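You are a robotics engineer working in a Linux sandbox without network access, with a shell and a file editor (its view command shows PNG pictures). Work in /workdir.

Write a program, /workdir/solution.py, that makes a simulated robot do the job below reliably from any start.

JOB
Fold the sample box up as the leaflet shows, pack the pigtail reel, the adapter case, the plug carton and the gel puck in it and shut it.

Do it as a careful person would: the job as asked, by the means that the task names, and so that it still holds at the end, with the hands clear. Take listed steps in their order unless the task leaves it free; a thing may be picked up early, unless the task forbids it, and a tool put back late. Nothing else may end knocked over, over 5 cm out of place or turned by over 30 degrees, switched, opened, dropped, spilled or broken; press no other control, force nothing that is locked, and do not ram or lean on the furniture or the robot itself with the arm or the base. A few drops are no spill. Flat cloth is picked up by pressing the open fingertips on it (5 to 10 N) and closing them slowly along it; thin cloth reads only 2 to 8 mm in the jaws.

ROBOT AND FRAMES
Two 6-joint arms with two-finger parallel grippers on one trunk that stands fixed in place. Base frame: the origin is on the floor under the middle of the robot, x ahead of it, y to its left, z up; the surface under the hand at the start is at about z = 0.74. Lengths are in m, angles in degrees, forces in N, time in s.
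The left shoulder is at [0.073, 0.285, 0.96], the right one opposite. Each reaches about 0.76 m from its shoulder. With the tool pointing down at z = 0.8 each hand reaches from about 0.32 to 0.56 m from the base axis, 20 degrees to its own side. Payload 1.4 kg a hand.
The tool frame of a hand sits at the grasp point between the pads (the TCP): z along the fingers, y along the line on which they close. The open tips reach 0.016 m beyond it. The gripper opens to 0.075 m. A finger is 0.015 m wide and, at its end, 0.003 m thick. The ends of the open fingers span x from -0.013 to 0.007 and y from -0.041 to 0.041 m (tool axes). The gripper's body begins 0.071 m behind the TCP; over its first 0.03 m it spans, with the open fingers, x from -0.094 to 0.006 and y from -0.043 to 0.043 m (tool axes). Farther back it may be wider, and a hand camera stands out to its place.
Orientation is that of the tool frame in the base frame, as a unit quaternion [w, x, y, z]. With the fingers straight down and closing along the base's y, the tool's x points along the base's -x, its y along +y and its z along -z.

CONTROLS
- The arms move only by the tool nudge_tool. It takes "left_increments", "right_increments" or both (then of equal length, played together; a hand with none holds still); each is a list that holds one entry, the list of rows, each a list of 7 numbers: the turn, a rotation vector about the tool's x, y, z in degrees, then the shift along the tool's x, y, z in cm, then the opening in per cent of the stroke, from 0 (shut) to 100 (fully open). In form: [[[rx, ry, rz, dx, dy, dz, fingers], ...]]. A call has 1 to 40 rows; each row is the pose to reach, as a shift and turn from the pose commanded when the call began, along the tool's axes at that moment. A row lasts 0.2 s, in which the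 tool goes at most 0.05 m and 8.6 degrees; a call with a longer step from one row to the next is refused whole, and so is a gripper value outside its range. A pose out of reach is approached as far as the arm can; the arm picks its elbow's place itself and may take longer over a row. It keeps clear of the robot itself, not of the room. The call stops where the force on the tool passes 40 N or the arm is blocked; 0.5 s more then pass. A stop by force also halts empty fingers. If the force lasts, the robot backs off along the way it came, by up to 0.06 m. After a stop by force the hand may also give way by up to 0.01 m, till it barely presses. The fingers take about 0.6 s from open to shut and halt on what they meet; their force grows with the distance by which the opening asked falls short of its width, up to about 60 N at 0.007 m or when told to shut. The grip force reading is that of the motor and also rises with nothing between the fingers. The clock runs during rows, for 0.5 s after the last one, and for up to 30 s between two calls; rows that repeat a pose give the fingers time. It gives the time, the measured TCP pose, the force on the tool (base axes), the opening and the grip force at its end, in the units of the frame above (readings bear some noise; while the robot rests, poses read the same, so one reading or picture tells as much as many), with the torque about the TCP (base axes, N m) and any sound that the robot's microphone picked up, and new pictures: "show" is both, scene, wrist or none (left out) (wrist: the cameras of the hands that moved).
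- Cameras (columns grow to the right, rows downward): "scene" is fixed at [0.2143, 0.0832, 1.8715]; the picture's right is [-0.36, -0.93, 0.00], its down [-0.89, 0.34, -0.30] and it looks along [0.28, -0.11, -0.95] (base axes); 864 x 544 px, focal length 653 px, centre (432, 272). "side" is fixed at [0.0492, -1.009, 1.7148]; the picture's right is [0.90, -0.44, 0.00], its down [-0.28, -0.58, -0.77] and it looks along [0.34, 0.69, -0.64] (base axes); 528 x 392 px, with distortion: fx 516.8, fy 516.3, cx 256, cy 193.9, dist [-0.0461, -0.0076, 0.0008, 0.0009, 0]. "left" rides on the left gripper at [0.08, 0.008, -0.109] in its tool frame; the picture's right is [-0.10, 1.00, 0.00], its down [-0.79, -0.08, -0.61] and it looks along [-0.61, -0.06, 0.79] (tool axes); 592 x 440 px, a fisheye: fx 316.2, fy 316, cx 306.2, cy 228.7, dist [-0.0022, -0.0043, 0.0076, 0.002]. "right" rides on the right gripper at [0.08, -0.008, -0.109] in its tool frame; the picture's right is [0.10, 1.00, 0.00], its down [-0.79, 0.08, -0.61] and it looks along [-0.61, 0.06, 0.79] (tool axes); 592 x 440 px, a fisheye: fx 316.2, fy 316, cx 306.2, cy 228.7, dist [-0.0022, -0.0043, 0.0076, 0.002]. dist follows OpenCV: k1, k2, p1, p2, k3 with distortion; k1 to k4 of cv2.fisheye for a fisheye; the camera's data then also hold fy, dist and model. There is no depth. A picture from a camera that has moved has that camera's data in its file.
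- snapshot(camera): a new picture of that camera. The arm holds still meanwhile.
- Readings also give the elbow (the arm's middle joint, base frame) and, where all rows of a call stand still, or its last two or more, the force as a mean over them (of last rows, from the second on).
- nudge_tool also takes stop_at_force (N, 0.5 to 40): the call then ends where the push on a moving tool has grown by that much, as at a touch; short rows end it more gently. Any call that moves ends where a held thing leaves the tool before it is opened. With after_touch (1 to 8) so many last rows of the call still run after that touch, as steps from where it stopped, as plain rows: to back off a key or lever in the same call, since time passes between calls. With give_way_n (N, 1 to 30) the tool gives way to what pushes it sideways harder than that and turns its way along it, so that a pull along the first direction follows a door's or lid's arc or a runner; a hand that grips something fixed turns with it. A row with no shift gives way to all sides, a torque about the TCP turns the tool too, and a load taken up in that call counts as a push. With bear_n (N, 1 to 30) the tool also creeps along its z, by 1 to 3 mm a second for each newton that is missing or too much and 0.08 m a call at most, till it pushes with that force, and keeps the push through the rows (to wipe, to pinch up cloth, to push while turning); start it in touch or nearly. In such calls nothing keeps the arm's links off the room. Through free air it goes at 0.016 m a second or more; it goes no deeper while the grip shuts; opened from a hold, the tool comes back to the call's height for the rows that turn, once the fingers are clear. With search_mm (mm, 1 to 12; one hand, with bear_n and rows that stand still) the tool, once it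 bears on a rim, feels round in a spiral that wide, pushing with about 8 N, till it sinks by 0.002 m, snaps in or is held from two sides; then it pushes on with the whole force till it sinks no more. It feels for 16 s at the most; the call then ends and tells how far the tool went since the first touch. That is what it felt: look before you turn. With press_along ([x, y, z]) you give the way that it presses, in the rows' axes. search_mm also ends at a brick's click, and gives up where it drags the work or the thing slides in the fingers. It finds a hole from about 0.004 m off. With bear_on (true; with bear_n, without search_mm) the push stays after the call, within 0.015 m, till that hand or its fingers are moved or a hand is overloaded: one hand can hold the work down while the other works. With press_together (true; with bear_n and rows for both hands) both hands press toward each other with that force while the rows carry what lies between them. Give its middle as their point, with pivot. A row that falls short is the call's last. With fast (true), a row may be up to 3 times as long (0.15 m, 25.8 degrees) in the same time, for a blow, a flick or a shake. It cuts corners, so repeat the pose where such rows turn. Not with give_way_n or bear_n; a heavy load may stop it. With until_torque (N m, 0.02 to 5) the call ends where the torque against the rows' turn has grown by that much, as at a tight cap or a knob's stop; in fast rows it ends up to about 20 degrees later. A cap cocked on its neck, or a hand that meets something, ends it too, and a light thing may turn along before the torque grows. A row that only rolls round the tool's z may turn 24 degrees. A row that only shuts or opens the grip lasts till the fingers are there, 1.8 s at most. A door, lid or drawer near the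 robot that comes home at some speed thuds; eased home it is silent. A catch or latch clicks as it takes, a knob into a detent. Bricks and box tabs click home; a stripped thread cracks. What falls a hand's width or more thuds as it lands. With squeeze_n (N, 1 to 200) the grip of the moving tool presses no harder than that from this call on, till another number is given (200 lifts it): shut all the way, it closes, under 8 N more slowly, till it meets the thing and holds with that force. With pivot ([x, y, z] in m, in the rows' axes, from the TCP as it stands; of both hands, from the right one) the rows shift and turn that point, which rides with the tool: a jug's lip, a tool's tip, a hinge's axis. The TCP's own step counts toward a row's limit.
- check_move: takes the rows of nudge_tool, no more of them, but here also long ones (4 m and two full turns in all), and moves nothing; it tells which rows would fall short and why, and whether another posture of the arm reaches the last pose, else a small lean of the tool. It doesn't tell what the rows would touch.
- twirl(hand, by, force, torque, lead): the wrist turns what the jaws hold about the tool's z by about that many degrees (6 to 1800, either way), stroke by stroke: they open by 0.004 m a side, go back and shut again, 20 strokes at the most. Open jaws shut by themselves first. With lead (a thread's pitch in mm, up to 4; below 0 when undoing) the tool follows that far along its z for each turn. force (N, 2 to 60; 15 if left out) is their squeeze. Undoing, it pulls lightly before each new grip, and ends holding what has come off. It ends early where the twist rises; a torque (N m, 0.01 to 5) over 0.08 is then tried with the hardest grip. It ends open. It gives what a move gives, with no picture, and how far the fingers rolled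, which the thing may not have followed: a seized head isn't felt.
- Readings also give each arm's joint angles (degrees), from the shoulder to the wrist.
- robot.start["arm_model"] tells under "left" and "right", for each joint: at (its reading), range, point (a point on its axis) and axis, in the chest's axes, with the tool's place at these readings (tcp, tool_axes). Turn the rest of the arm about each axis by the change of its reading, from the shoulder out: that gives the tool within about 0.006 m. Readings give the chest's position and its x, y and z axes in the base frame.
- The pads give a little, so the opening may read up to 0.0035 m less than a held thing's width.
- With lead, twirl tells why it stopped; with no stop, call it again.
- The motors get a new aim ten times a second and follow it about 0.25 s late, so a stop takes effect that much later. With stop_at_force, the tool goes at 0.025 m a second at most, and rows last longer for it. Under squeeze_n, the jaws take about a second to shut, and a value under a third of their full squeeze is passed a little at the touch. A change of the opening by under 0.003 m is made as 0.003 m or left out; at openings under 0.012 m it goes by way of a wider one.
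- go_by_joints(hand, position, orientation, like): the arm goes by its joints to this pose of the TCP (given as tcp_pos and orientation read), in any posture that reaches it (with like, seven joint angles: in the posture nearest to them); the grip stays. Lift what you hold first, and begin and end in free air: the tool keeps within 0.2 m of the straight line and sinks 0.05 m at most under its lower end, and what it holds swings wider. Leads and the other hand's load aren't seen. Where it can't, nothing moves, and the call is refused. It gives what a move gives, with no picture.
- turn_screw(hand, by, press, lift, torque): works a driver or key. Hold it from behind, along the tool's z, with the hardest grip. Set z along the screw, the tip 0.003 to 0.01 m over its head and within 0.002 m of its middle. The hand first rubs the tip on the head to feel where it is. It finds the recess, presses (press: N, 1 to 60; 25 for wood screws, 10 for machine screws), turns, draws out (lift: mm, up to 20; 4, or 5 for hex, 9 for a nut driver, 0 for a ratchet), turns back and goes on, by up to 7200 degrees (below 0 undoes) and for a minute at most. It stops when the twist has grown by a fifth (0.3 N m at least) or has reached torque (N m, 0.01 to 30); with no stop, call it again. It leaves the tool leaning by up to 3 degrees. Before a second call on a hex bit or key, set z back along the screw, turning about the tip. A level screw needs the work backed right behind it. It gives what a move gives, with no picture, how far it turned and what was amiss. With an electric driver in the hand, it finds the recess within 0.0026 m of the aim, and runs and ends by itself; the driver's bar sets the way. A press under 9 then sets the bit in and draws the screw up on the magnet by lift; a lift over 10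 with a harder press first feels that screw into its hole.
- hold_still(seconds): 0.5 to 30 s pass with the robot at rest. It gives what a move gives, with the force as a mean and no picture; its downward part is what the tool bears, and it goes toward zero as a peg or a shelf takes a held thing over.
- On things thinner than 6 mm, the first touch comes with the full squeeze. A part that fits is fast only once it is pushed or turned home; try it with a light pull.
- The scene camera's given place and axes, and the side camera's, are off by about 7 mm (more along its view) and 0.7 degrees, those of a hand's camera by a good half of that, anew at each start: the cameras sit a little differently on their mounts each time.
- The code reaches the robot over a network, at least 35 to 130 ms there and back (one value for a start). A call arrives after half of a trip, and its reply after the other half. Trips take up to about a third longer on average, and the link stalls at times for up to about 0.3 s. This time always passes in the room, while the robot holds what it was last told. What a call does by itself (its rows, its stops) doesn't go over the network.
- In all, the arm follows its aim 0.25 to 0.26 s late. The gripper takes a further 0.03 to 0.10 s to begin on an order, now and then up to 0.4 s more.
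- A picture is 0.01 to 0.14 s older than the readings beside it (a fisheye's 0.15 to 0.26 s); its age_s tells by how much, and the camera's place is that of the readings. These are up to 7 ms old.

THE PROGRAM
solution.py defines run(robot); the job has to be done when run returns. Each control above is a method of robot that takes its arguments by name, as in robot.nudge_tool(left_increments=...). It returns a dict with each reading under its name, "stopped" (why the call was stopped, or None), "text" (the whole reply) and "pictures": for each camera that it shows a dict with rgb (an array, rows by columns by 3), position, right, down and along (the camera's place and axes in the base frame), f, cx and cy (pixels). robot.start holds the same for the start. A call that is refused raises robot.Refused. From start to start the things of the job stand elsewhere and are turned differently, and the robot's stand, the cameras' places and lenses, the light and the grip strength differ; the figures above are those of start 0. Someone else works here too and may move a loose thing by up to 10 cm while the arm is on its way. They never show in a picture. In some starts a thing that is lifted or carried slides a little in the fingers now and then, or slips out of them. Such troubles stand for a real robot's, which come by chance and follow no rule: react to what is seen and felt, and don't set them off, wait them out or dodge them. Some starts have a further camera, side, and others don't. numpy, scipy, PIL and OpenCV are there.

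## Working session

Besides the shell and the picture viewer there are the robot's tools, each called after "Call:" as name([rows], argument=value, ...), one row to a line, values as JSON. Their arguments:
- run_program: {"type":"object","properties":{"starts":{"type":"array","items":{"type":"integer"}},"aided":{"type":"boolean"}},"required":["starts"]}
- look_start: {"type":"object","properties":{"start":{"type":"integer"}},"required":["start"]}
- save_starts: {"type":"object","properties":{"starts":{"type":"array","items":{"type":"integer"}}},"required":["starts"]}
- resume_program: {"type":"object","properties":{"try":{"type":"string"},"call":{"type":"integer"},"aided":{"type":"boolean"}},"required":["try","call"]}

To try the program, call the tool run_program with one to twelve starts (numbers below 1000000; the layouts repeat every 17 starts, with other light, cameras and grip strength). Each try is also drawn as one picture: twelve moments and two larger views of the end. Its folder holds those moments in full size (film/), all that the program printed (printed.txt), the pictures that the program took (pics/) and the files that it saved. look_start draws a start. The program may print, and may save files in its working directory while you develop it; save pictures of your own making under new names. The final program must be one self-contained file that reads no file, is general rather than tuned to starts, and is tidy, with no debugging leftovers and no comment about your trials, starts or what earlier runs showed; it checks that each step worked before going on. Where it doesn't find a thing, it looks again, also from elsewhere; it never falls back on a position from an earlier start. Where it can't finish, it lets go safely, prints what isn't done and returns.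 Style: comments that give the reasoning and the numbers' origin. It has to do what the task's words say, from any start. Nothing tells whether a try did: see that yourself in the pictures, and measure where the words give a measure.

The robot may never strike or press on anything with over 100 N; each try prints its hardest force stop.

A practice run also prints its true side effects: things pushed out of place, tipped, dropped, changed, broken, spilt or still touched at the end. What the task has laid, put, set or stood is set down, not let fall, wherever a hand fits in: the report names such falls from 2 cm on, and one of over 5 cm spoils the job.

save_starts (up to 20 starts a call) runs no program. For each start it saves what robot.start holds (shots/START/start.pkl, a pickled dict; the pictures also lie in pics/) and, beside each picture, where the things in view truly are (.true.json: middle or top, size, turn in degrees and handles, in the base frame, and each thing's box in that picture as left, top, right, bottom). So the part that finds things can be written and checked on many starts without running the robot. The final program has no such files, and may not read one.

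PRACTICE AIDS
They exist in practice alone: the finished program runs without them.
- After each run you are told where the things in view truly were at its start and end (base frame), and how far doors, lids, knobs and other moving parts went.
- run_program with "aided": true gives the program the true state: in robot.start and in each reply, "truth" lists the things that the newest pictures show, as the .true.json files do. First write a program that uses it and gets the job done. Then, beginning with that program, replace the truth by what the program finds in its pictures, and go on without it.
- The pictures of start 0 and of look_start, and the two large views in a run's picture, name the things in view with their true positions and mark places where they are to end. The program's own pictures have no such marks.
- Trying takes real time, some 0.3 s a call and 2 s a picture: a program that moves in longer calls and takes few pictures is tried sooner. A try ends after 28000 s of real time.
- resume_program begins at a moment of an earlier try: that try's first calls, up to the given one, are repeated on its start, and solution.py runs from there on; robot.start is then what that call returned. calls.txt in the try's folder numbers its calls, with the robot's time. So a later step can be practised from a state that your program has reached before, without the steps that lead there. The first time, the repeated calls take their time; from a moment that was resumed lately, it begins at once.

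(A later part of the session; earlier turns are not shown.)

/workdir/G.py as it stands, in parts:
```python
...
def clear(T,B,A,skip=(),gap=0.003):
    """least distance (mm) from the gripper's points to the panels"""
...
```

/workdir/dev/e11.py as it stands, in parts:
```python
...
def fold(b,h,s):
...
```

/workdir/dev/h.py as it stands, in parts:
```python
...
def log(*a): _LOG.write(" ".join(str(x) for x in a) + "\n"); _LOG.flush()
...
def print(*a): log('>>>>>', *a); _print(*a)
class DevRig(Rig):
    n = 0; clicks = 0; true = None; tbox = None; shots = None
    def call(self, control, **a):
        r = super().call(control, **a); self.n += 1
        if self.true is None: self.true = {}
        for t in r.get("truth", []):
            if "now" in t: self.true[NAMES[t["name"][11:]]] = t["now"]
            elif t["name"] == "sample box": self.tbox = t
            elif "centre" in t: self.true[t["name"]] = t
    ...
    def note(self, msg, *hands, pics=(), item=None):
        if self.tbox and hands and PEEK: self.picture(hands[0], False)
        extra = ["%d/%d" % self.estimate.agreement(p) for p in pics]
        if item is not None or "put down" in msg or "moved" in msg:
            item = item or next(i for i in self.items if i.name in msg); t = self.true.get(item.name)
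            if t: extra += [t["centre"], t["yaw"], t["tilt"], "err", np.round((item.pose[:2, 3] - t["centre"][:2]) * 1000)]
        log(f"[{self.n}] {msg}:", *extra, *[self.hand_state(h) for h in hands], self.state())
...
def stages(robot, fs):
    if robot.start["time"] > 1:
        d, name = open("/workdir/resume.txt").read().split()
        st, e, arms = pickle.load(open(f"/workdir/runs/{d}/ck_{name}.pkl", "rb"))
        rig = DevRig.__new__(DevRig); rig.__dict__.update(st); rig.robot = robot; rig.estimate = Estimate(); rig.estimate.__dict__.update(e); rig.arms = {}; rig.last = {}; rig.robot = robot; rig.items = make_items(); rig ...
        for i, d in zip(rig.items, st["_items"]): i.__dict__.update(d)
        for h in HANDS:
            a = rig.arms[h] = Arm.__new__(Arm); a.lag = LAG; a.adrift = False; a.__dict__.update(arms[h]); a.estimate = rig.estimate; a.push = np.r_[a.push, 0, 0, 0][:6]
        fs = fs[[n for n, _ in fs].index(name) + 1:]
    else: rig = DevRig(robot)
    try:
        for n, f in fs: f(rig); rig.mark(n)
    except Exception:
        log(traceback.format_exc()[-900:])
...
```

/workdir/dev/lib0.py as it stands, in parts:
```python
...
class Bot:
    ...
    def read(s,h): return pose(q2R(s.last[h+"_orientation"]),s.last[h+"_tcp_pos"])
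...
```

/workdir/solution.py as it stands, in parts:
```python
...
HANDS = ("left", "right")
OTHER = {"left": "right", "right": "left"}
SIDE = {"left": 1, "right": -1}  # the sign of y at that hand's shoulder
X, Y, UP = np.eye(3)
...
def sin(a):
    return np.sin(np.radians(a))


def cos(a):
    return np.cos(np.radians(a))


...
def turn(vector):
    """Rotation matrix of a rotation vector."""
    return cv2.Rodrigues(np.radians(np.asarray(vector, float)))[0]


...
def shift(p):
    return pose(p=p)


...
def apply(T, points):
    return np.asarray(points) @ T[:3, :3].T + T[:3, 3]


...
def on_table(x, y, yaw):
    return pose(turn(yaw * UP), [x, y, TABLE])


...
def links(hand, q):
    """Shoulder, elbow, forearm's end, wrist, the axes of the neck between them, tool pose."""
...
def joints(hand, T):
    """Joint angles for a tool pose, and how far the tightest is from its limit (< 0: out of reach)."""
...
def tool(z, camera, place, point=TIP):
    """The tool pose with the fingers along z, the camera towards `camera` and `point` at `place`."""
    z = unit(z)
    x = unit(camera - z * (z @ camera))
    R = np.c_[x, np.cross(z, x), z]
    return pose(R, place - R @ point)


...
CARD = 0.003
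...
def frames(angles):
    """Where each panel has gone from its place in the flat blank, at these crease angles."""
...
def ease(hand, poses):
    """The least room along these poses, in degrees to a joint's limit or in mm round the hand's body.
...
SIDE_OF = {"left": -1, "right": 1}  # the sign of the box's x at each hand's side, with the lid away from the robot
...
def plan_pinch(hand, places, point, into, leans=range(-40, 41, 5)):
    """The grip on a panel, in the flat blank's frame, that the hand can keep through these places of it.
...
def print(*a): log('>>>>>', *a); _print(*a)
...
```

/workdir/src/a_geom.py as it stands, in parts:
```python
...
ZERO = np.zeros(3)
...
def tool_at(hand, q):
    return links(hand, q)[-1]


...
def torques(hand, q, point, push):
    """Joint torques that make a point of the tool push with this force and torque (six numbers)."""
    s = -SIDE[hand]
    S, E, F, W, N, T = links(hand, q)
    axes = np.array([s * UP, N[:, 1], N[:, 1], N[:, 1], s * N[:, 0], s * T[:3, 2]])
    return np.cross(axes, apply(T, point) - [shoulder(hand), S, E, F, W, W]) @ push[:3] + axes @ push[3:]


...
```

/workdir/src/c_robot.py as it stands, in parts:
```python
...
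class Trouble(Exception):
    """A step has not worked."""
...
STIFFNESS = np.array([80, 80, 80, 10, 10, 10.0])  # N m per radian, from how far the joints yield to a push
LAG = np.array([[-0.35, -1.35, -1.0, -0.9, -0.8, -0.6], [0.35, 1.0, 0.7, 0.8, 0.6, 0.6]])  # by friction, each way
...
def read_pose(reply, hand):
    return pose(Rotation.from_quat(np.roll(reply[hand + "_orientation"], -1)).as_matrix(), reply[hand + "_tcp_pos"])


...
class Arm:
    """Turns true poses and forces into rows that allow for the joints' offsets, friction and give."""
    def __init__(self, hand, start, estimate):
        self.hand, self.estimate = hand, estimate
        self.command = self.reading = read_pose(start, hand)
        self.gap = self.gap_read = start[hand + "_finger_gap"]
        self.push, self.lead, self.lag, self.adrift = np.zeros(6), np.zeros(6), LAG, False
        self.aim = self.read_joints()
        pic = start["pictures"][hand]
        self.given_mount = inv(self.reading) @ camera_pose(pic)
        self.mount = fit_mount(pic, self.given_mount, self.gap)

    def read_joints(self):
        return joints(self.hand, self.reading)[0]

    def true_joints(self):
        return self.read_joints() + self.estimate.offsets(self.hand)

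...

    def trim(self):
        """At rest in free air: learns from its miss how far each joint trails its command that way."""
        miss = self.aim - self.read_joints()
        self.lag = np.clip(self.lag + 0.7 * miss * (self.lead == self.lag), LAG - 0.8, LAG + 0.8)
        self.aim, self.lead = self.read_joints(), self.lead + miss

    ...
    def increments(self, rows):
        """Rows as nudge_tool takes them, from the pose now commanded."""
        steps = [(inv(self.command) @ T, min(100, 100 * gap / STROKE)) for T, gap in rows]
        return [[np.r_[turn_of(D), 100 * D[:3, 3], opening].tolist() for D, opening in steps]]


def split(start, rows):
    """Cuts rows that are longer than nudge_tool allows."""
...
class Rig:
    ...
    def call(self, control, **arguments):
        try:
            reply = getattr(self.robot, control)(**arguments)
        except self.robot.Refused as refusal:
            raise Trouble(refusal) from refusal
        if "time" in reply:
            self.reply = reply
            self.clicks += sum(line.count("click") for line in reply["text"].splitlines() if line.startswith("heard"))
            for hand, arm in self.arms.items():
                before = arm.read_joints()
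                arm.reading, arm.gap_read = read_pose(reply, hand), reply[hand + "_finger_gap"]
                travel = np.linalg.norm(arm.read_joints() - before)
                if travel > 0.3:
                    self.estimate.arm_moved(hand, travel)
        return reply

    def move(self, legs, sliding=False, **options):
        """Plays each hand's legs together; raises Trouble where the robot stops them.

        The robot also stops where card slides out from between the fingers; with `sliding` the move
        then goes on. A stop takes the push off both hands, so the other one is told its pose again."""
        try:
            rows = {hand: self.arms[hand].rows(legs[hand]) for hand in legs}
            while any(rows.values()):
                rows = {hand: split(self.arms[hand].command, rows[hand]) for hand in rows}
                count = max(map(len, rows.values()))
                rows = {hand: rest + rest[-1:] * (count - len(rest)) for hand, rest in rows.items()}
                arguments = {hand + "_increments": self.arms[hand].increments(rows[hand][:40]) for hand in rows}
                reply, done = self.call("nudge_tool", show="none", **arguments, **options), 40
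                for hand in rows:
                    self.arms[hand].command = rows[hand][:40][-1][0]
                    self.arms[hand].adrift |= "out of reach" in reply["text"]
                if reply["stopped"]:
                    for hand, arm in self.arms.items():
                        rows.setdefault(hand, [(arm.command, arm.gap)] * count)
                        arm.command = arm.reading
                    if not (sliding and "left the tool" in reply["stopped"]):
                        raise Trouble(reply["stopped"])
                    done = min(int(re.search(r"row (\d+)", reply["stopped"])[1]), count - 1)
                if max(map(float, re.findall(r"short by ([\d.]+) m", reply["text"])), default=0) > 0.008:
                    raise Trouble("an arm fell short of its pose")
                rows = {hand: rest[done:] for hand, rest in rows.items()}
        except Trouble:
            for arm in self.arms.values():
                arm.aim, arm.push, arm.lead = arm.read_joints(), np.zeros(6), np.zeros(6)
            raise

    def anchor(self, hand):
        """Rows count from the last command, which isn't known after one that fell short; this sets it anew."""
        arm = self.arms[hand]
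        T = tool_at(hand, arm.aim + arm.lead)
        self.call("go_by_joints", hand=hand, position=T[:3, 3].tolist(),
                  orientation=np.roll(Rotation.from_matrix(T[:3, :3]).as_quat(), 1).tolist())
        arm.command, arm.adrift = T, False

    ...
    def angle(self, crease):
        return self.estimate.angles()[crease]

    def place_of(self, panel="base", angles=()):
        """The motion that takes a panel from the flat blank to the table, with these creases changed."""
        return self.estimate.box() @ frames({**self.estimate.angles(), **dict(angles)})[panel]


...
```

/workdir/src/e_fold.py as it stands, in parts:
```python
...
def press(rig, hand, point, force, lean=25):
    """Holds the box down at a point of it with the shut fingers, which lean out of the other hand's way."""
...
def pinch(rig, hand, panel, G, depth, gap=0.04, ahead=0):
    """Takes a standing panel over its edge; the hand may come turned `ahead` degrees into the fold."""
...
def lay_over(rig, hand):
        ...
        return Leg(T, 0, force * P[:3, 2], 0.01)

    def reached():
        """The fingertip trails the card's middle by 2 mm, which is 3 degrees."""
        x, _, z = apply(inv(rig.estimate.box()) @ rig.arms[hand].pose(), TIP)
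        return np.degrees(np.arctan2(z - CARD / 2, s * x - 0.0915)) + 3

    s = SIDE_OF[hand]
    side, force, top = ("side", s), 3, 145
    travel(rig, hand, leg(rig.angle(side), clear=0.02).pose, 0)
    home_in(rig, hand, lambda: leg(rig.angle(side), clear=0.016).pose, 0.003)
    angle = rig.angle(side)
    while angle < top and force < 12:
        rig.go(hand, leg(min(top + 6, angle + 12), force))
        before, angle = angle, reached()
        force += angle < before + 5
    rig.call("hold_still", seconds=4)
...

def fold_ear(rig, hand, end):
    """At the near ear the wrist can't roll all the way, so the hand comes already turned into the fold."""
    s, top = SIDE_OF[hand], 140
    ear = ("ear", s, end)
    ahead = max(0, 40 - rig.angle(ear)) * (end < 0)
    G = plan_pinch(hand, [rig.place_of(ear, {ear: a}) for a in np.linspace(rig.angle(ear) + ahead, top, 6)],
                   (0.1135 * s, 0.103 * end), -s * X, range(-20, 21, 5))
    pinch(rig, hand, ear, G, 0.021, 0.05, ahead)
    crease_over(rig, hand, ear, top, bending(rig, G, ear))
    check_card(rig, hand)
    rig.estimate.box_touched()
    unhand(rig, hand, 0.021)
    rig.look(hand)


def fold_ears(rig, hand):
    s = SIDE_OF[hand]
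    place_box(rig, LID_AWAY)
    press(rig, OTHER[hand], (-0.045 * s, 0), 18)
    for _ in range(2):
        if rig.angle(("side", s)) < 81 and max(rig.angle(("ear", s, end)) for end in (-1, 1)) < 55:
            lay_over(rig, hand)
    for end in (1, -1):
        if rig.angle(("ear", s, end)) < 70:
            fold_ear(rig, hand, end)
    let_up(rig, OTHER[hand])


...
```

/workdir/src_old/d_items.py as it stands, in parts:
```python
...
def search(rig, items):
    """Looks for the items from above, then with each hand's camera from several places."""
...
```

View /workdir/pics/m.png

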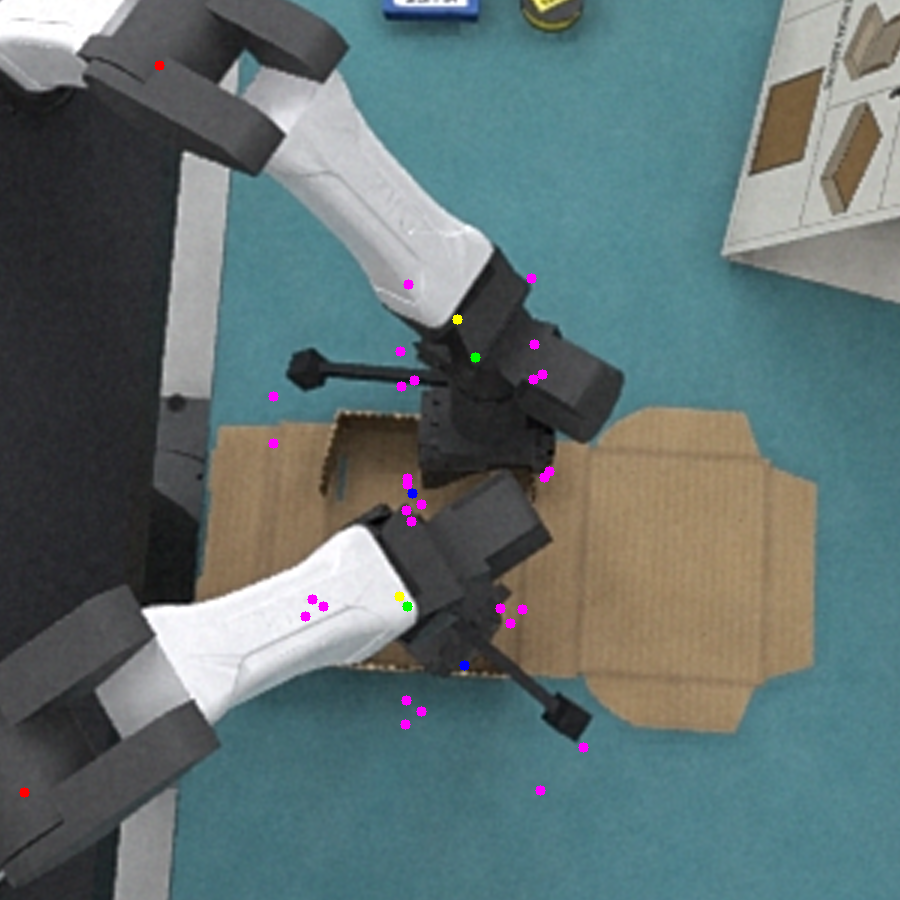

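```bash
cd /workdir && cat > dev/clear.py <<'EOF'
def blobs(hand, q):
    S, E, F, W, N, T = links(hand, q); out = N[:, 0] * -1
    caps = [(E, F, .035), (F, W, .03), (W, W + .05 * out, .03), (W, apply(T, [-.044, 0, -.1]), .035),
            (apply(T, [-.07, .03, -.088]), apply(T, [-.018, .03, -.088]), .024), (apply(T, [-.07, -.03, -.088]), apply(T, [-.018, -.03, -.088]), .024),
            (apply(T, [0, 0, -.13]), apply(T, [.085, 0, -.112]), .016), (apply(T, [-.03, 0, -.06]), apply(T, [0, 0, 0]), .014)]
    return np.array([[*(a + (b - a) * t), r] for a, b, r in caps for t in np.linspace(0, 1, 6)])
def clearance(ql, qr):
    a, b = blobs("left", ql), blobs("right", qr)
    d = np.linalg.norm(a[:, None, :3] - b[None, :, :3], axis=2) - a[:, None, 3] - b[None, :, 3]
    i, j = np.unravel_index(d.argmin(), d.shape)
    return d.min() * 1000, "fnmhrrcg"[i // 6] + "fnmhrrcg"[j // 6]
EOF
cat > t18.py <<'EOF'
from solution import *
exec(open('dev/clear.py').read())
print(links('left',np.array([30.7,46.3,97.9,25.9,71,38.2]))[4][:,0], clearance(np.array([30.7,46.3,97.9,25.9,71,38.2]),np.array([33.7,37.9,103,38.3,89.4,-101.9])))
def press_pose(B,hand,point,lean,pitch,flip=-1):
    z = turn(-pitch * Y) @ (-UP * cos(lean) - SIDE[hand] * Y * sin(lean))
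    return tool(z, flip * X, apply(B, [*point, CARD + 0.001]))
for B in (on_table(.368,-.033,-92),on_table(.39,-.035,-92),on_table(.405,-.02,-88),on_table(.39,-.05,-96)):
  for hand in HANDS:
    s=SIDE_OF[hand]; o=OTHER[hand]
    paths={}
    for end in (1,-1):
        ear=('ear',s,end); pl=[B@frames({('side',s):85,ear:a})[ear] for a in np.linspace(0 if end>0 else 40,140,12)]
        G=plan_pinch(hand,pl,(0.1135*s,0.103*end),-s*X,range(-20,21,5))
        paths[end]=[joints(hand,shift(h*UP)@P@G)[0] for P in pl for h in (0,.04)]
    paths[0]=[joints(hand,tool(turn(-10*Y)@-UP,-X,apply(B@frames({('side',s):a})['side',s],[.1265*s,0,-.003])+h*UP))[0] for a in (80,110,130,148) for h in (0,.055)]
    out=[]
    for x,y,lean,pitch in ((.045,0,25,0),(.04,0,32,0),(.04,-.02,30,10),(.04,-.03,30,0),(.035,-.025,35,0),(.035,-.025,35,10),(.03,0,40,0)):
        T=press_pose(B,o,(-x*s,y),lean,pitch); qo=joints(o,T)[0]
        r=[min(clearance(*((q,qo) if hand=='left' else (qo,q))) for q in paths[k]) for k in (1,-1,0)]
        out.append(' '.join(f'{d:.0f}{n}' for d,n in r)+f' e{ease(o,[T]):.0f}')
    print(hand[0],' | '.join(out))
EOF
python3 t18.py
```

```text
[-0.847  0.503 -0.172] (np.float64(30.07803663452968), 'rr')
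l 15rr 70rr 50rr e59 | 23rr 78rr 58rr e49 | 26rr 62rr 56rr e46 | 22rr 63rr 53rr e52 | 26rr 69rr 58rr e45 | 32rr 66rr 61rr e43 | 29rr 83rr 64rr e37
r 8rr 70rr 50rr e59 | 17rr 78rr 59rr e49 | 20rr 62rr 57rr e50 | 16rr 63rr 55rr e52 | 20rr 69rr 60rr e45 | 26rr 65rr 62rr e43 | 23rr 83rr 64rr e37
l 25rr 39rr 50rr e59 | 34rr 46rr 58rr e49 | 37rr 31rr 56rr e50 | 33rr 31rr 53rr e52 | 36rr 37rr 58rr e45 | 43rr 34rr 61rr e43 | 40rr 52rr 64rr e37
r 19rr 50rr 50rr e59 | 27rr 57rr 59rr e49 | 30rr 41rr 57rr e50 | 27rr 42rr 55rr e52 | 30rr 48rr 60rr e45 | 36rr 45rr 62rr e43 | 33rr 62rr 64rr e37
l 30rr 39rr 50rr e58 | 38rr 47rr 59rr e49 | 41rr 31rr 57rr e50 | 38rr 32rr 55rr e52 | 41rr 38rr 60rr e45 | 47rr 34rr 62rr e43 | 44rr 52rr 64rr e37
r 25rr 39rr 50rr e59 | 34rr 46rr 58rr e49 | 37rr 31rr 56rr e50 | 33rr 31rr 53rr e52 | 36rr 37rr 58rr e45 | 43rr 34rr 61rr e43 | 40rr 52rr 64rr e37
l 31rr 38rr 49rr e59 | 40rr 46rr 58rr e49 | 43rr 31rr 54rr e50 | 38rr 30rr 51rr e52 | 42rr 37rr 56rr e45 | 49rr 35rr 59rr e43 | 46rr 52rr 63rr e37
r 13rr 50rr 50rr e59 | 21rr 57rr 59rr e49 | 24rr 41rr 57rr e50 | 21rr 43rr 57rr e52 | 25rr 49rr 61rr e45 | 30rr 44rr 63rr e43 | 27rr 62rr 64rr e37
```

```bash
cd /workdir && sed -i 's/(W, W + .05 \* out, .03)/(W, W + .06 * out, .036)/' dev/clear.py && cat > t18.py <<'EOF'
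from solution import *
exec(open('dev/clear.py').read())
def press_pose(B,hand,point,lean,pitch,flip=-1):
    z = turn(-pitch * Y) @ (-UP * cos(lean) - SIDE[hand] * Y * sin(lean))
    return tool(z, flip * X, apply(B, [*point, CARD + 0.001]))
for L in (0,10):
 for B in (on_table(.368,-.033,-92),on_table(.39,-.035,-92),on_table(.405,-.02,-88),on_table(.39,-.05,-96)):
  for hand in HANDS:
    s=SIDE_OF[hand]; o=OTHER[hand]
    paths={}; e=[]
    for end in (1,-1):
        ear=('ear',s,end); pl=[B@frames({('side',s):85,ear:a})[ear] for a in np.linspace(0 if end>0 else 40,140,12)]
        G=plan_pinch(hand,pl,(0.1135*s,0.103*end),-s*X*cos(L)+end*Y*sin(L),range(-10,11,5))
        e+=[round(ease(hand,[P@G for P in pl])),round(G[1,2]*end*57),int(np.sign(G[1,0]*end))]
        paths[end]=[joints(hand,shift(h*UP)@P@G)[0] for P in pl for h in (0,.04)]
    paths[0]=[joints(hand,tool(turn(-10*Y)@-UP,-X,apply(B@frames({('side',s):a})['side',s],[.1265*s,0,-.003])+h*UP))[0] for a in (80,110,130,148) for h in (0,.055)]
    out=[]
    for x,y,lean,pitch in ((.045,0,25,0),(.04,0,30,0),(.04,0,30,10),(.04,-.01,30,5)):
        T=press_pose(B,o,(-x*s,y),lean,pitch); qo=joints(o,T)[0]
        r=[min(clearance(*((q,qo) if hand=='left' else (qo,q))) for q in paths[k]) for k in (1,-1,0)]
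        out.append(' '.join(f'{d:.0f}{n}' for d,n in r))
    print(L,hand[0],e,' | '.join(out))
EOF
python3 t18.py
```

```text
0 l [12, 0, -1, 11, 10, -1] 15rr 59rr 50rr | 19rr 64rr 55rr | 23rr 58rr 56rr | 21rr 57rr 54rr
0 r [13, -5, -1, 7, 10, -1] 8rr 60rr 50rr | 13rr 64rr 55rr | 17rr 58rr 56rr | 15rr 57rr 55rr
0 l [10, 5, -1, 13, 0, -1] 25rr 39rr 50rr | 30rr 43rr 55rr | 33rr 38rr 56rr | 32rr 36rr 54rr
0 r [9, 0, -1, 16, 5, -1] 19rr 50rr 50rr | 24rr 54rr 55rr | 27rr 48rr 56rr | 26rr 46rr 55rr
0 l [12, 5, -1, 24, 0, -1] 30rr 39rr 50rr | 34rr 43rr 55rr | 37rr 37rr 56rr | 36rr 36rr 55rr
0 r [3, 5, -1, 19, 0, -1] 25rr 39rr 50rr | 30rr 43rr 55rr | 33rr 38rr 56rr | 32rr 36rr 54rr
0 l [5, 10, -1, 19, 0, -1] 31rr 38rr 49rr | 36rr 42rr 54rr | 40rr 38rr 55rr | 38rr 36rr 54rr
0 r [13, -5, -1, 12, 5, -1] 13rr 50rr 50rr | 17rr 54rr 55rr | 20rr 47rr 55rr | 20rr 46rr 56rr
10 l [12, 5, -1, 18, 15, -1] 25rr 70rr 50rr | 30rr 74rr 55rr | 33rr 69rr 56rr | 32rr 67rr 54rr
10 r [11, 0, -1, 14, 15, -1] 19rr 70rr 50rr | 24rr 74rr 55rr | 27rr 68rr 56rr | 26rr 67rr 55rr
10 l [10, 5, -1, 22, 10, -1] 25rr 59rr 50rr | 30rr 64rr 55rr | 33rr 58rr 56rr | 32rr 57rr 54rr
10 r [9, 0, -1, 18, 10, -1] 19rr 60rr 50rr | 24rr 64rr 55rr | 27rr 58rr 56rr | 26rr 57rr 55rr
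10 l [12, 5, -1, 24, 10, -1] 30rr 60rr 50rr | 34rr 64rr 55rr | 37rr 58rr 56rr | 36rr 57rr 55rr
10 r [3, 5, -1, 12, 10, -1] 25rr 59rr 50rr | 30rr 64rr 55rr | 33rr 58rr 56rr | 32rr 57rr 54rr
10 l [5, 10, -1, 18, 10, -1] 31rr 59rr 49rr | 36rr 63rr 54rr | 40rr 59rr 55rr | 38rr 57rr 54rr
10 r [11, 0, -1, 20, 10, -1] 23rr 61rr 50rr | 28rr 64rr 55rr | 30rr 57rr 55rr | 30rr 57rr 56rr
```

```bash
cd /workdir && sed -i 's/for L in (0,10):/for L in (15,):/; s/np.linspace(0 if end>0 else 40,140,12)/np.linspace(0 if end>0 else 40,140-5*(end+1),12)/; s/range(-10,11,5)/range(-6,7,3)/' t18.py && python3 t18.py
```

```text
15 l [17, 15, -1, 18, 15, -1] 46rr 70rr 50rr | 51rr 74rr 55rr | 54rr 69rr 56rr | 53rr 67rr 54rr
15 r [13, 15, -1, 14, 15, -1] 50rr 70rr 50rr | 55rr 74rr 55rr | 58rr 68rr 56rr | 57rr 67rr 55rr
15 l [16, 15, -1, 19, 15, -1] 46rr 70rr 50rr | 51rr 74rr 55rr | 54rr 69rr 56rr | 53rr 67rr 54rr
15 r [12, 15, -1, 14, 15, -1] 50rr 70rr 50rr | 55rr 74rr 55rr | 58rr 68rr 56rr | 57rr 67rr 55rr
15 l [17, 15, -1, 21, 15, -1] 50rr 70rr 50rr | 55rr 74rr 55rr | 58rr 68rr 56rr | 57rr 67rr 55rr
15 r [12, 9, -1, 13, 9, -1] 33rr 57rr 50rr | 38rr 62rr 55rr | 42rr 56rr 56rr | 40rr 55rr 54rr
15 l [13, 15, -1, 15, 15, -1] 41rr 69rr 49rr | 46rr 74rr 54rr | 50rr 69rr 55rr | 48rr 67rr 54rr
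15 r [14, 15, -1, 18, 15, -1] 54rr 71rr 50rr | 59rr 75rr 55rr | 62rr 68rr 55rr | 61rr 67rr 56rr
```

```bash
cd /workdir && python3 - <<'EOF'
import re
p='src/c_robot.py'; s=open(p).read()
s=s.replace('''        self.push, self.lead, self.lag, self.adrift = np.zeros(6), np.zeros(6), LAG, False
''','''        self.push, self.load, self.lead, self.lag, self.adrift = np.zeros(6), np.zeros(6), np.zeros(6), LAG, False
''')
s=s.replace('''    def trim(self):
''','''    def felt_command(self):
        """The joints' command as the load on them tells it, to within their friction."""
        return self.read_joints() + np.degrees(torques(self.hand, self.read_joints(), ZERO, self.load) / STIFFNESS)

    def is_slack(self):
        """Whether the three big joints lack much of the push that their command should give."""
        owed, lack = joints(self.hand, self.command)[0] - [self.read_joints(), self.felt_command()]
        return np.any(abs(lack[:3]) > np.maximum(2.5, 0.7 * abs(owed[:3])))

    def trim(self):
''')
s=s.replace('''                arm.reading, arm.gap_read = read_pose(reply, hand), reply[hand + "_finger_gap"]
''','''                arm.reading, arm.gap_read = read_pose(reply, hand), reply[hand + "_finger_gap"]
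                arm.load = -np.r_[reply[hand + "_contact_force"], reply[hand + "_wrist_torque"]]
''')
old=s[s.index('    def move(self, legs'):s.index('    def anchor(')]
new='''    def move(self, legs, sliding=False, **options):
        """Plays each hand's legs together; raises Trouble where the robot stops them.

        The robot also stops where card slides out from between the fingers; with `sliding` the move then goes on.
        A stop takes the push off both hands, as does a jolt between two calls, of which no reply tells.
        Both hands are then told their poses again."""
        try:
            rows, jolts = {hand: self.arms[hand].rows(legs[hand]) for hand in legs}, 0
            while any(rows.values()):
                rows = {hand: split(self.arms[hand].command, rows[hand]) for hand in rows}
                count = max(map(len, rows.values()))
                rows = {hand: rest + rest[-1:] * (count - len(rest)) for hand, rest in rows.items()}
                arguments = {hand + "_increments": self.arms[hand].increments(rows[hand][:40]) for hand in rows}
                reply, done = self.call("nudge_tool", show="none", **arguments, **options), 40
                for hand in rows:
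                    self.arms[hand].command = rows[hand][:40][-1][0]
                    self.arms[hand].adrift |= "out of reach" in reply["text"]
                stop = reply["stopped"]
                jolted = not stop and not jolts and any(arm.is_slack() for arm in self.arms.values())
                if stop or jolted:
                    for hand, arm in self.arms.items():
                        rows.setdefault(hand, [(arm.command, arm.gap)] * count)
                        arm.command = arm.reading if stop else tool_at(hand, arm.felt_command())
                        arm.adrift |= jolted
                    if stop and not (sliding and "left the tool" in stop):
                        raise Trouble(stop)
                    done, jolts = min(int(re.search(r"row (\\d+)", stop)[1]) if stop else 39, count - 1), jolts + jolted
                    self.note(f"!! again {jolted}")
                if max(map(float, re.findall(r"short by ([\\d.]+) m", reply["text"])), default=0) > 0.008:
                    raise Trouble("an arm fell short of its pose")
                rows = {hand: rest[done:] for hand, rest in rows.items()}
        except Trouble:
            for arm in self.arms.values():
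                arm.aim, arm.push, arm.lead = arm.read_joints(), np.zeros(6), np.zeros(6)
            raise

'''
s=s.replace(old,new)
open(p,'w').write(s)

p='src/e_fold.py'; s=open(p).read()
old=s[s.index('def fold_ear(rig'):s.index('    pinch(rig, hand, ear, G, 0.021, 0.05, ahead)')]
new='''def fold_ear(rig, hand, end):
    """At the near ear the wrist can't roll all the way, so the hand comes already turned into the fold.

    It leans towards the crease, which keeps it 4 cm off the hand that holds the box down."""
    s, top = SIDE_OF[hand], 140 if end < 0 else 132
    ear = ("ear", s, end)
    ahead = max(0, 40 - rig.angle(ear)) * (end < 0)
    G = plan_pinch(hand, [rig.place_of(ear, {ear: a}) for a in np.linspace(rig.angle(ear) + ahead, top, 6)],
                   (0.1135 * s, 0.105 * end), end * Y * sin(15) - s * X * cos(15), range(-9, 10, 3))
'''
s=s.replace(old,new)
s=s.replace('press(rig, OTHER[hand], (-0.045 * s, 0), 18)','press(rig, OTHER[hand], (-0.04 * s, 0), 16, 29)')
s=s.replace('side, force, top = ("side", s), 3, 145','side, force, top = ("side", s), 3, 143')
open(p,'w').write(s)

p='dev/h.py'; s=open(p).read()
s=s.replace('class DevRig(Rig):', open('dev/clear.py').read()+'''_row = Arm.row
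def row(self, q, *a):
    self.trace = getattr(self, "trace", []) + [q]; return _row(self, q, *a)
Arm.row = row
class DevRig(Rig):
    def move(self, legs, *a, **k):
        first = {h: arm.true_joints() for h, arm in self.arms.items()}
        for arm in self.arms.values(): arm.trace = []
        try: super().move(legs, *a, **k)
        finally:
            tr = {h: [first[h]] + arm.trace for h, arm in self.arms.items()}; n = max(map(len, tr.values()))
            if np.linalg.norm(tool_at("left", tr["left"][-1])[:3, 3] - tool_at("right", tr["right"][-1])[:3, 3]) < .35 or n > 10:
                c = min(clearance(*[tr[h][min(i, len(tr[h]) - 1)] for h in HANDS]) for i in range(n - 1, -1, -2))
                if c[0] < 35: log(f"[{self.n}] near {c[0]:.0f}{c[1]}", traceback.extract_stack()[-3].name, traceback.extract_stack()[-2].name)
            for h, arm in self.arms.items():
                owed, lack = joints(h, arm.command)[0] - [arm.read_joints(), arm.felt_command()]
                if abs(lack[:3]).max() > 1.9: log(f"[{self.n}] lack {h}", np.round(lack, 1), np.round(owed, 1))''')
s=s.replace("a.adrift = False;","a.adrift = False; a.load = np.zeros(6);")
open(p,'w').write(s)
EOF
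for k in 0 1; do d=runs/064_start$k; echo "## $d"; awk '/=== mark pack_items/{f=1} f' $d/log.txt | sed -E 's/ t0 / /' | cut -c1-215 | head -42; done
```

```text
## runs/064_start0
=== mark pack_items call 765 t=1070
[768] look left 167/2 l tip[ -2 -81  61] miss[ 0 -3 -4][0 0 0] g33.0/0 F[ 0 -1  0] box 0.405 0.026 0 y-127 e[ 2 -4  0]-1 
[771] look left 211/2 l tip[ -2 -75  61] miss[-1  2  1][0 0 0] g33.0/0 F[ 0 -2  1] box 0.405 0.026 0 y-127 e[ 2 -4  0]-1 
[774] look left 218/0 l tip[  0 -73  66] miss[-1  4  6][1 0 0] g33.0/0 F[-1  2  1] box 0.405 0.026 0 y-127 e[ 2 -4  0]-1 
[778] pinched: l tip[  0 -76  23] miss[ 0 -1  0][0 0 0] g8.6/60 F[0 0 3] box 0.403 0.027 5 y-127 t3 e[ 4 -5 -5]-1 top=82/79
[782] look left 125/3 l tip[  1 -72  19] miss[ 3 -2 -2][-1  0  0] g8.6/60 F[ 3 -1  8] box 0.423 0.045 4 y-176 t3 e[ 2  0 -4]-1 
[786] lid up: r tip[-1 58 91] miss[-6 -2 12][-2  2  1] g39.8/0 F[1 4 4] box 0.424 0.047 3 y-176 t2 e[ 1 -2 -3]-1 top=82/79 back=91/33 lid=26/1 E++=90/82 E-+=90/82
[789] lid 40: r tip[ 1 52 80] miss[-4 -5 10][-2  1  1] g49.9/0 F[2 3 6] box 0.427 0.050 0 y-177 e[-2 -5  0]-0 lid=37/1
[791] lid 50: r tip[ 1 47 77] miss[-4 -7 13][-3  0  1] g54.6/0 F[1 4 7] box 0.427 0.050 0 y-177 e[-2 -5  0]-0 lid=43/1
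[793] lid 58: r tip[ 2 44 75] miss[-2 -8 16][-3  0  0] g57.2/0 F[2 3 9] box 0.427 0.050 0 y-177 e[-2 -5  0]-0 lid=48/1
[795] lid 65: r tip[ 2 42 73] miss[-1 -9 19][-4 -1  0] g59.8/0 F[ 3  3 12] box 0.427 0.050 0 y-177 e[-2 -5  0]-0 lid=52/1
[799] look left 178/0 l tip[   5 -113  113] miss[-1  0  1][1 0 0] g30.4/0 F[ 0  0 -2] box 0.427 0.050 0 y-177 e[ 1 -6  0]-1 back=91/90 lid=51/52
[802] look left 275/1 l tip[ -1 -46 141] miss[0 1 2][0 0 0] g30.4/0 F[0 0 0] box 0.427 0.050 0 y-177 e[ 1 -5  0]-1 
[805] look left 289/1 l tip[  1 -48 138] miss[ 1 -1 -2][0 0 0] g30.4/0 F[0 0 0] box 0.427 0.050 0 y-177 e[ 1 -5  0]-1 
[808] look left 292/4 l tip[  5 -49 139] miss[ 3  0 -1][ 0  0 -1] g30.4/0 F[ 3  0 -1] box 0.427 0.050 0 y-177 e[ 1 -4  0]-1 
[813] tuck 22 80: l tip[ -2 -55  83] miss[-2  0 -5][0 0 0] g33.3/1 F[ 1 -2  1] r tip[-4 80 33] miss[-4 -3 -1][0 0 0] g0.0/3 F[2 3 1] box 0.428 0.050 0 y-176 e[ 0 -4  0]-2 back=88/90 lid=72/52 flap=79/58
[815] tuck 22 100: l tip[  0 -46  82] miss[ 0  0 -2][0 0 0] g33.5/0 F[ 2 -4  1] r tip[-4 79 33] miss[-4 -4 -1][0 0 0] g0.0/3 F[2 3 1] box 0.428 0.050 0 y-176 e[ 0 -4  0]-2 flap=98/58
[817] look left 199/0 l tip[ -2 -49  81] miss[-1  0 -2][0 0 0] g33.5/1 F[ 1 -4  2] box 0.428 0.050 0 y-176 e[ 0 -7  0]-1 back=88/87 lid=71/72 flap=98/97
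[819] tuck 21 110: l tip[ -2 -42  80] miss[-1  0 -1][0 0 0] g33.5/2 F[-2 -4  2] r tip[-3 80 33] miss[-3 -3 -1][0 0 0] g0.0/3 F[1 3 1] box 0.428 0.049 0 y-177 e[ 0 -6  0]-0 back=85/87 lid=75/72 flap=105/97
[821] tuck 15 108: l tip[ -2 -42  68] miss[-1  2  0][0 0 0] g33.8/2 F[ 1 -4  3] r tip[-3 81 33] miss[-3 -2 -1][0 0 0] g0.0/3 F[2 2 1] box 0.428 0.048 0 y-177 e[ 0 -5  0]-0 back=86/87 lid=79/72 flap=110/97
[823] tuck 9 104: l tip[ -2 -42  52] miss[-1  3 -1][0 0 0] g39.0/1 F[ 0 -3  6] r tip[-2 81 33] miss[-2 -2 -1][0 0 0] g0.0/3 F[2 2 0] box 0.428 0.048 0 y-177 e[ 0 -5  0]-0 lid=85/72 flap=107/97
[834] shut 18: l tip[ -3 -71  47] miss[-3  9  4][1 1 0] g68.9/0 F[ 1  2 24] box 0.426 0.084 0 y-177 e[  2 -41   0]-0 top=86/79 inner=94/99 lid=87/72 flap=92/97
[837] look left 23/207 l tip[  1 -72  78] miss[0 2 1][0 0 0] g69.7/0 F[ 0  0 -1] box 0.423 0.091 0 y-177 e[  6 -47   0]-1 lid=86/86 flap=91/88
[843] survey: 351/1 242/0 238/0 box 0.423 0.091 0 y-177 e[ 4 -7  0]-1 lid=86/84
[846] look left 192/3 l tip[ -3 -42  86] miss[0 2 0][1 0 0] g0.0/44 F[ 1 -1  1] box 0.423 0.091 0 y-177 e[ 4 -7  0]-1 
[849] look left 190/4 l tip[  0 -41  84] miss[ 1 -2 -2][0 0 0] g0.0/43 F[2 0 0] box 0.423 0.091 0 y-177 e[ 4 -7  0]-1 back=86/89
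[853] shut 4: l tip[  2 -46  42] miss[ 1 -1 -5][ 0 -1  0] g0.0/44 F[0 0 6] box 0.423 0.091 0 y-177 e[ 4 -7  0]-1 lid=95/83 flap=84/88
[856] look left 171/3 l tip[ -1 -41  80] miss[-1 -1  1][0 0 0] g0.0/44 F[-1  0  0] box 0.423 0.091 0 y-177 e[ 5 -7  0]-1 back=87/88 lid=95/92
[861] survey: 323/1 266/1 209/0 box 0.423 0.091 0 y-177 e[ 4 -7  0]-1 back=87/89 lid=95/99
=== mark lid_shut call 862 t=1189
## runs/064_start1
=== mark pack_items call 686 t=1016
[689] look left 192/0 l tip[ -5 -76  62] miss[-1 -4 -5][-1  0  0] g33.4/0 F[0 0 1] box 0.400 0.023 0 y-128 e[10 -4  0]0 
[692] look left 161/1 l tip[ -2 -78  58] miss[-1 -2 -2][0 0 0] g33.4/0 F[0 0 0] box 0.400 0.023 0 y-128 e[10 -4  0]0 
[695] look left 200/0 l tip[  0 -75  60] miss[0 1 0][0 0 0] g33.4/0 F[ 0 -1 -1] box 0.400 0.023 0 y-128 e[10 -4  0]0 flap=57/62
[698] pinched: l tip[  0 -75  22] miss[ 0 -1 -1][0 0 0] g8.6/54 F[ 0 -2  1] box 0.399 0.024 3 y-128 t2 e[11 -5 -3]0 E++=82/82 E-+=82/82
[702] look left 116/0 l tip[  1 -72  22] miss[ 1 -3 -2][-1  0  0] g8.6/54 F[0 0 8] box 0.420 0.045 1 y-177 e[ 9 -1 -1]0 flap=57/61
[706] lid up: r tip[-1 54 97] miss[-6 -7 18][-2  3  1] g39.9/1 F[-1  1  1] box 0.420 0.046 1 y-177 t1 e[ 9 -2 -1]0 back=91/31 lid=26/-1 E++=90/82
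[709] lid 40: r tip[-1 52 82] miss[-7 -5 12][-2  2  1] g49.8/0 F[1 2 5] box 0.427 0.047 0 y-177 e[ 2 -3  0]0 lid=36/-1 E-+=90/82
[711] lid 50: r tip[-1 49 77] miss[-6 -5 13][-2  1  0] g54.6/0 F[1 3 7] box 0.427 0.047 0 y-177 e[ 2 -3  0]0 lid=43/-1
[713] lid 58: r tip[ 0 46 74] miss[-4 -6 16][-3  0  0] g57.1/0 F[3 4 8] box 0.427 0.047 0 y-177 e[ 2 -3  0]0 lid=48/-1
[715] lid 65: r tip[ 0 43 72] miss[-4 -8 18][-3  0  0] g59.8/0 F[ 3  2 10] box 0.427 0.047 0 y-177 e[ 2 -3  0]0 lid=53/-1
[719] look left 136/0 l tip[   5 -114  114] miss[-2  1  2][0 0 0] g30.0/0 F[ 0  0 -1] box 0.427 0.047 0 y-177 e[ 8 -5  0]-0 back=90/89 lid=52/54
[722] look left 272/1 l tip[  0 -45 136] miss[2 2 1][0 0 0] g33.2/0 F[-1  0  1] box 0.427 0.047 0 y-177 e[ 8 -4  0]-0 
[725] look left 273/1 l tip[  0 -47 135] miss[-1  0 -1][0 0 0] g33.2/0 F[-2  1  1] box 0.427 0.047 0 y-177 e[ 8 -4  0]-0 lid=53/53
[728] look left 271/1 l tip[ -1 -48 135] miss[-1  0 -1][0 0 0] g33.2/0 F[-2  1  0] box 0.427 0.047 0 y-177 e[ 8 -3  0]-0 
[732] tuck 22 80: l tip[  2 -57  81] miss[ 2 -2 -7][-1 -1  0] g33.4/1 F[ 1 -3  2] r tip[-4 81 38] miss[-4 -2  4][-1  1  0] g7.6/0 F[2 3 1] box 0.428 0.048 0 y-177 e[ 7 -4  0]-0 lid=72/53 flap=78/61
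[734] tuck 22 100: l tip[ -2 -46  83] miss[-2  1 -1][0 0 0] g33.4/1 F[ 2 -4  3] r tip[-4 80 38] miss[-4 -3  4][-1  1  0] g0.0/0 F[1 4 2] box 0.428 0.046 0 y-177 e[ 7 -2  0]-0 back=88/90 flap=95/61
[736] look left 191/0 l tip[ -3 -49  83] miss[-2  1 -1][0 0 0] g33.4/1 F[ 1 -3  1] box 0.428 0.046 0 y-177 e[ 6 -4  0]0 back=88/87 lid=71/72 flap=96/95
[738] tuck 21 110: l tip[ -2 -44  79] miss[-2 -1 -2][-1  0  0] g30.7/2 F[ 0 -4  2] r tip[-5 81 37] miss[-5 -2  3][-1  1  0] g0.0/0 F[-1  2  1] box 0.428 0.046 0 y-177 e[ 6 -4  0]0 back=85/87 lid=75/72 flap=106/95
[740] tuck 15 108: l tip[ -1 -43  66] miss[-1  1 -1][0 0 0] g35.3/3 F[ 0 -4  2] r tip[-5 81 37] miss[-5 -2  3][-1  1  0] g0.0/0 F[-1  2  1] box 0.428 0.046 0 y-177 e[ 6 -4  0]0 back=86/87 lid=80/72 flap=108/95
[742] tuck 9 104: l tip[  0 -40  50] miss[ 0  5 -4][1 0 0] g39.1/0 F[-1 -2  6] r tip[-4 80 37] miss[-4 -3  3][-1  1  0] g0.0/0 F[-2  1  1] box 0.427 0.045 0 y-177 e[ 7 -3  0]0 lid=88/72 flap=116/95
[753] shut 18: l tip[ -4 -74  45] miss[-4  6  2][1 1 0] g69.3/0 F[ 0  1 21] box 0.426 0.086 0 y-177 e[  8 -44   0]0 top=86/79 inner=94/99 lid=89/72 flap=94/95
[756] look left 22/159 l tip[  0 -72  78] miss[-2  1  1][0 0 0] g69.9/0 F[ 1 -1 -1] box 0.425 0.090 0 y-177 e[ 12 -47   0]-0 lid=84/84 flap=91/88
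[762] survey: 459/2 221/0 217/1 box 0.425 0.090 0 y-177 e[10 -3  0]0 back=86/83 lid=84/87 flap=91/89
[765] look left 180/4 l tip[  1 -39  89] miss[ 3  2 -3][ 0 -1  0] g0.0/39 F[0 0 1] box 0.425 0.090 0 y-177 e[10 -3  0]0 
[769] shut 4: l tip[  4 -44  43] miss[ 4  0 -4][ 0 -1  0] g0.0/39 F[0 0 5] box 0.425 0.090 0 y-177 e[10 -3  0]0 lid=95/86 flap=84/90
[772] look left 157/2 l tip[ -2 -42  81] miss[-2  2  2][0 0 0] g0.0/40 F[ 0 -1 -2] box 0.425 0.090 0 y-177 e[10 -5  0]-0 back=86/88 lid=95/92 flap=84/88
[777] survey: 421/1 225/0 316/1 box 0.425 0.090 0 y-177 e[10 -2  0]0 back=86/82 lid=95/95 flap=84/89
[780] look left 161/4 l tip[ -1 -43  77] miss[1 1 0][0 0 0] g0.0/37 F[-1  0  1] box 0.425 0.090 0 y-177 e[10 -2  0]0 lid=95/94
[784] shut 4: l tip[  3 -46  43] miss[ 3 -1 -4][ 0 -1  0] g0.0/37 F[1 0 7] box 0.425 0.090 0 y-177 e[10 -2  0]0 
[787] look left 156/2 l tip[ -2 -44  79] miss[-2  0  1][0 0 0] g0.0/37 F[-1 -1 -1] box 0.425 0.090 0 y-177 e[10 -4  0]0 back=86/88 flap=84/88
[792] survey: 399/1 223/0 308/1 box 0.425 0.090 0 y-177 e[10 -2  0]0 back=86/82 lid=95/95 flap=84/89
[795] look left 163/5 l tip[  0 -43  76] miss[ 2  1 -1][0 0 0] g0.0/37 F[-1  0  0] box 0.425 0.090 0 y-177 e[10 -2  0]0 lid=95/94
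[799] shut 4: l tip[  3 -45  43] miss[ 3  0 -4][ 0 -1  0] g0.0/37 F[-1  1  6] box 0.425 0.090 0 y-177 e[10 -2  0]0 
[802] look left 159/1 l tip[ -2 -43  80] miss[-1  0  1][0 0 0] g0.0/37 F[ 1 -1 -1] box 0.425 0.090 0 y-177 e[10 -4  0]0 back=86/87 flap=84/88
[807] survey: 407/1 223/0 308/0 box 0.425 0.090 0 y-177 e[11 -2  0]0 back=86/82 lid=95/95 flap=84/89
[810] look left 164/6 l tip[  0 -43  76] miss[ 2  1 -1][0 0 0] g0.0/38 F[-1  0  0] box 0.425 0.090 0 y-177 e[10 -2  0]0 lid=95/94
[814] shut 4: l tip[  4 -45  43] miss[ 4  0 -4][ 0 -1  0] g0.0/38 F[-1 -1  7] box 0.425 0.090 0 y-177 e[10 -2  0]0 
[817] look left 157/2 l tip[ -3 -42  80] miss[-2  1  1][0 0 0] g0.0/38 F[ 0 -1 -1] box 0.425 0.090 0 y-177 e[10 -4  0]0 back=86/87 flap=84/88
[822] survey: 417/1 226/1 307/1 box 0.425 0.090 0 y-177 e[11 -2  0]0 back=86/82 lid=95/95 flap=84/89
[825] look left 167/4 l tip[ -1 -43  77] miss[1 1 0][0 0 0] g0.0/42 F[ 0 -1  1] box 0.425 0.090 0 y-177 e[11 -2  0]0 lid=95/94
[829] shut 4: l tip[  5 -46  43] miss[ 4 -1 -4][ 0 -1  0] g0.0/42 F[ 1 -1  6] box 0.425 0.090 0 y-177 e[11 -2  0]0 
```

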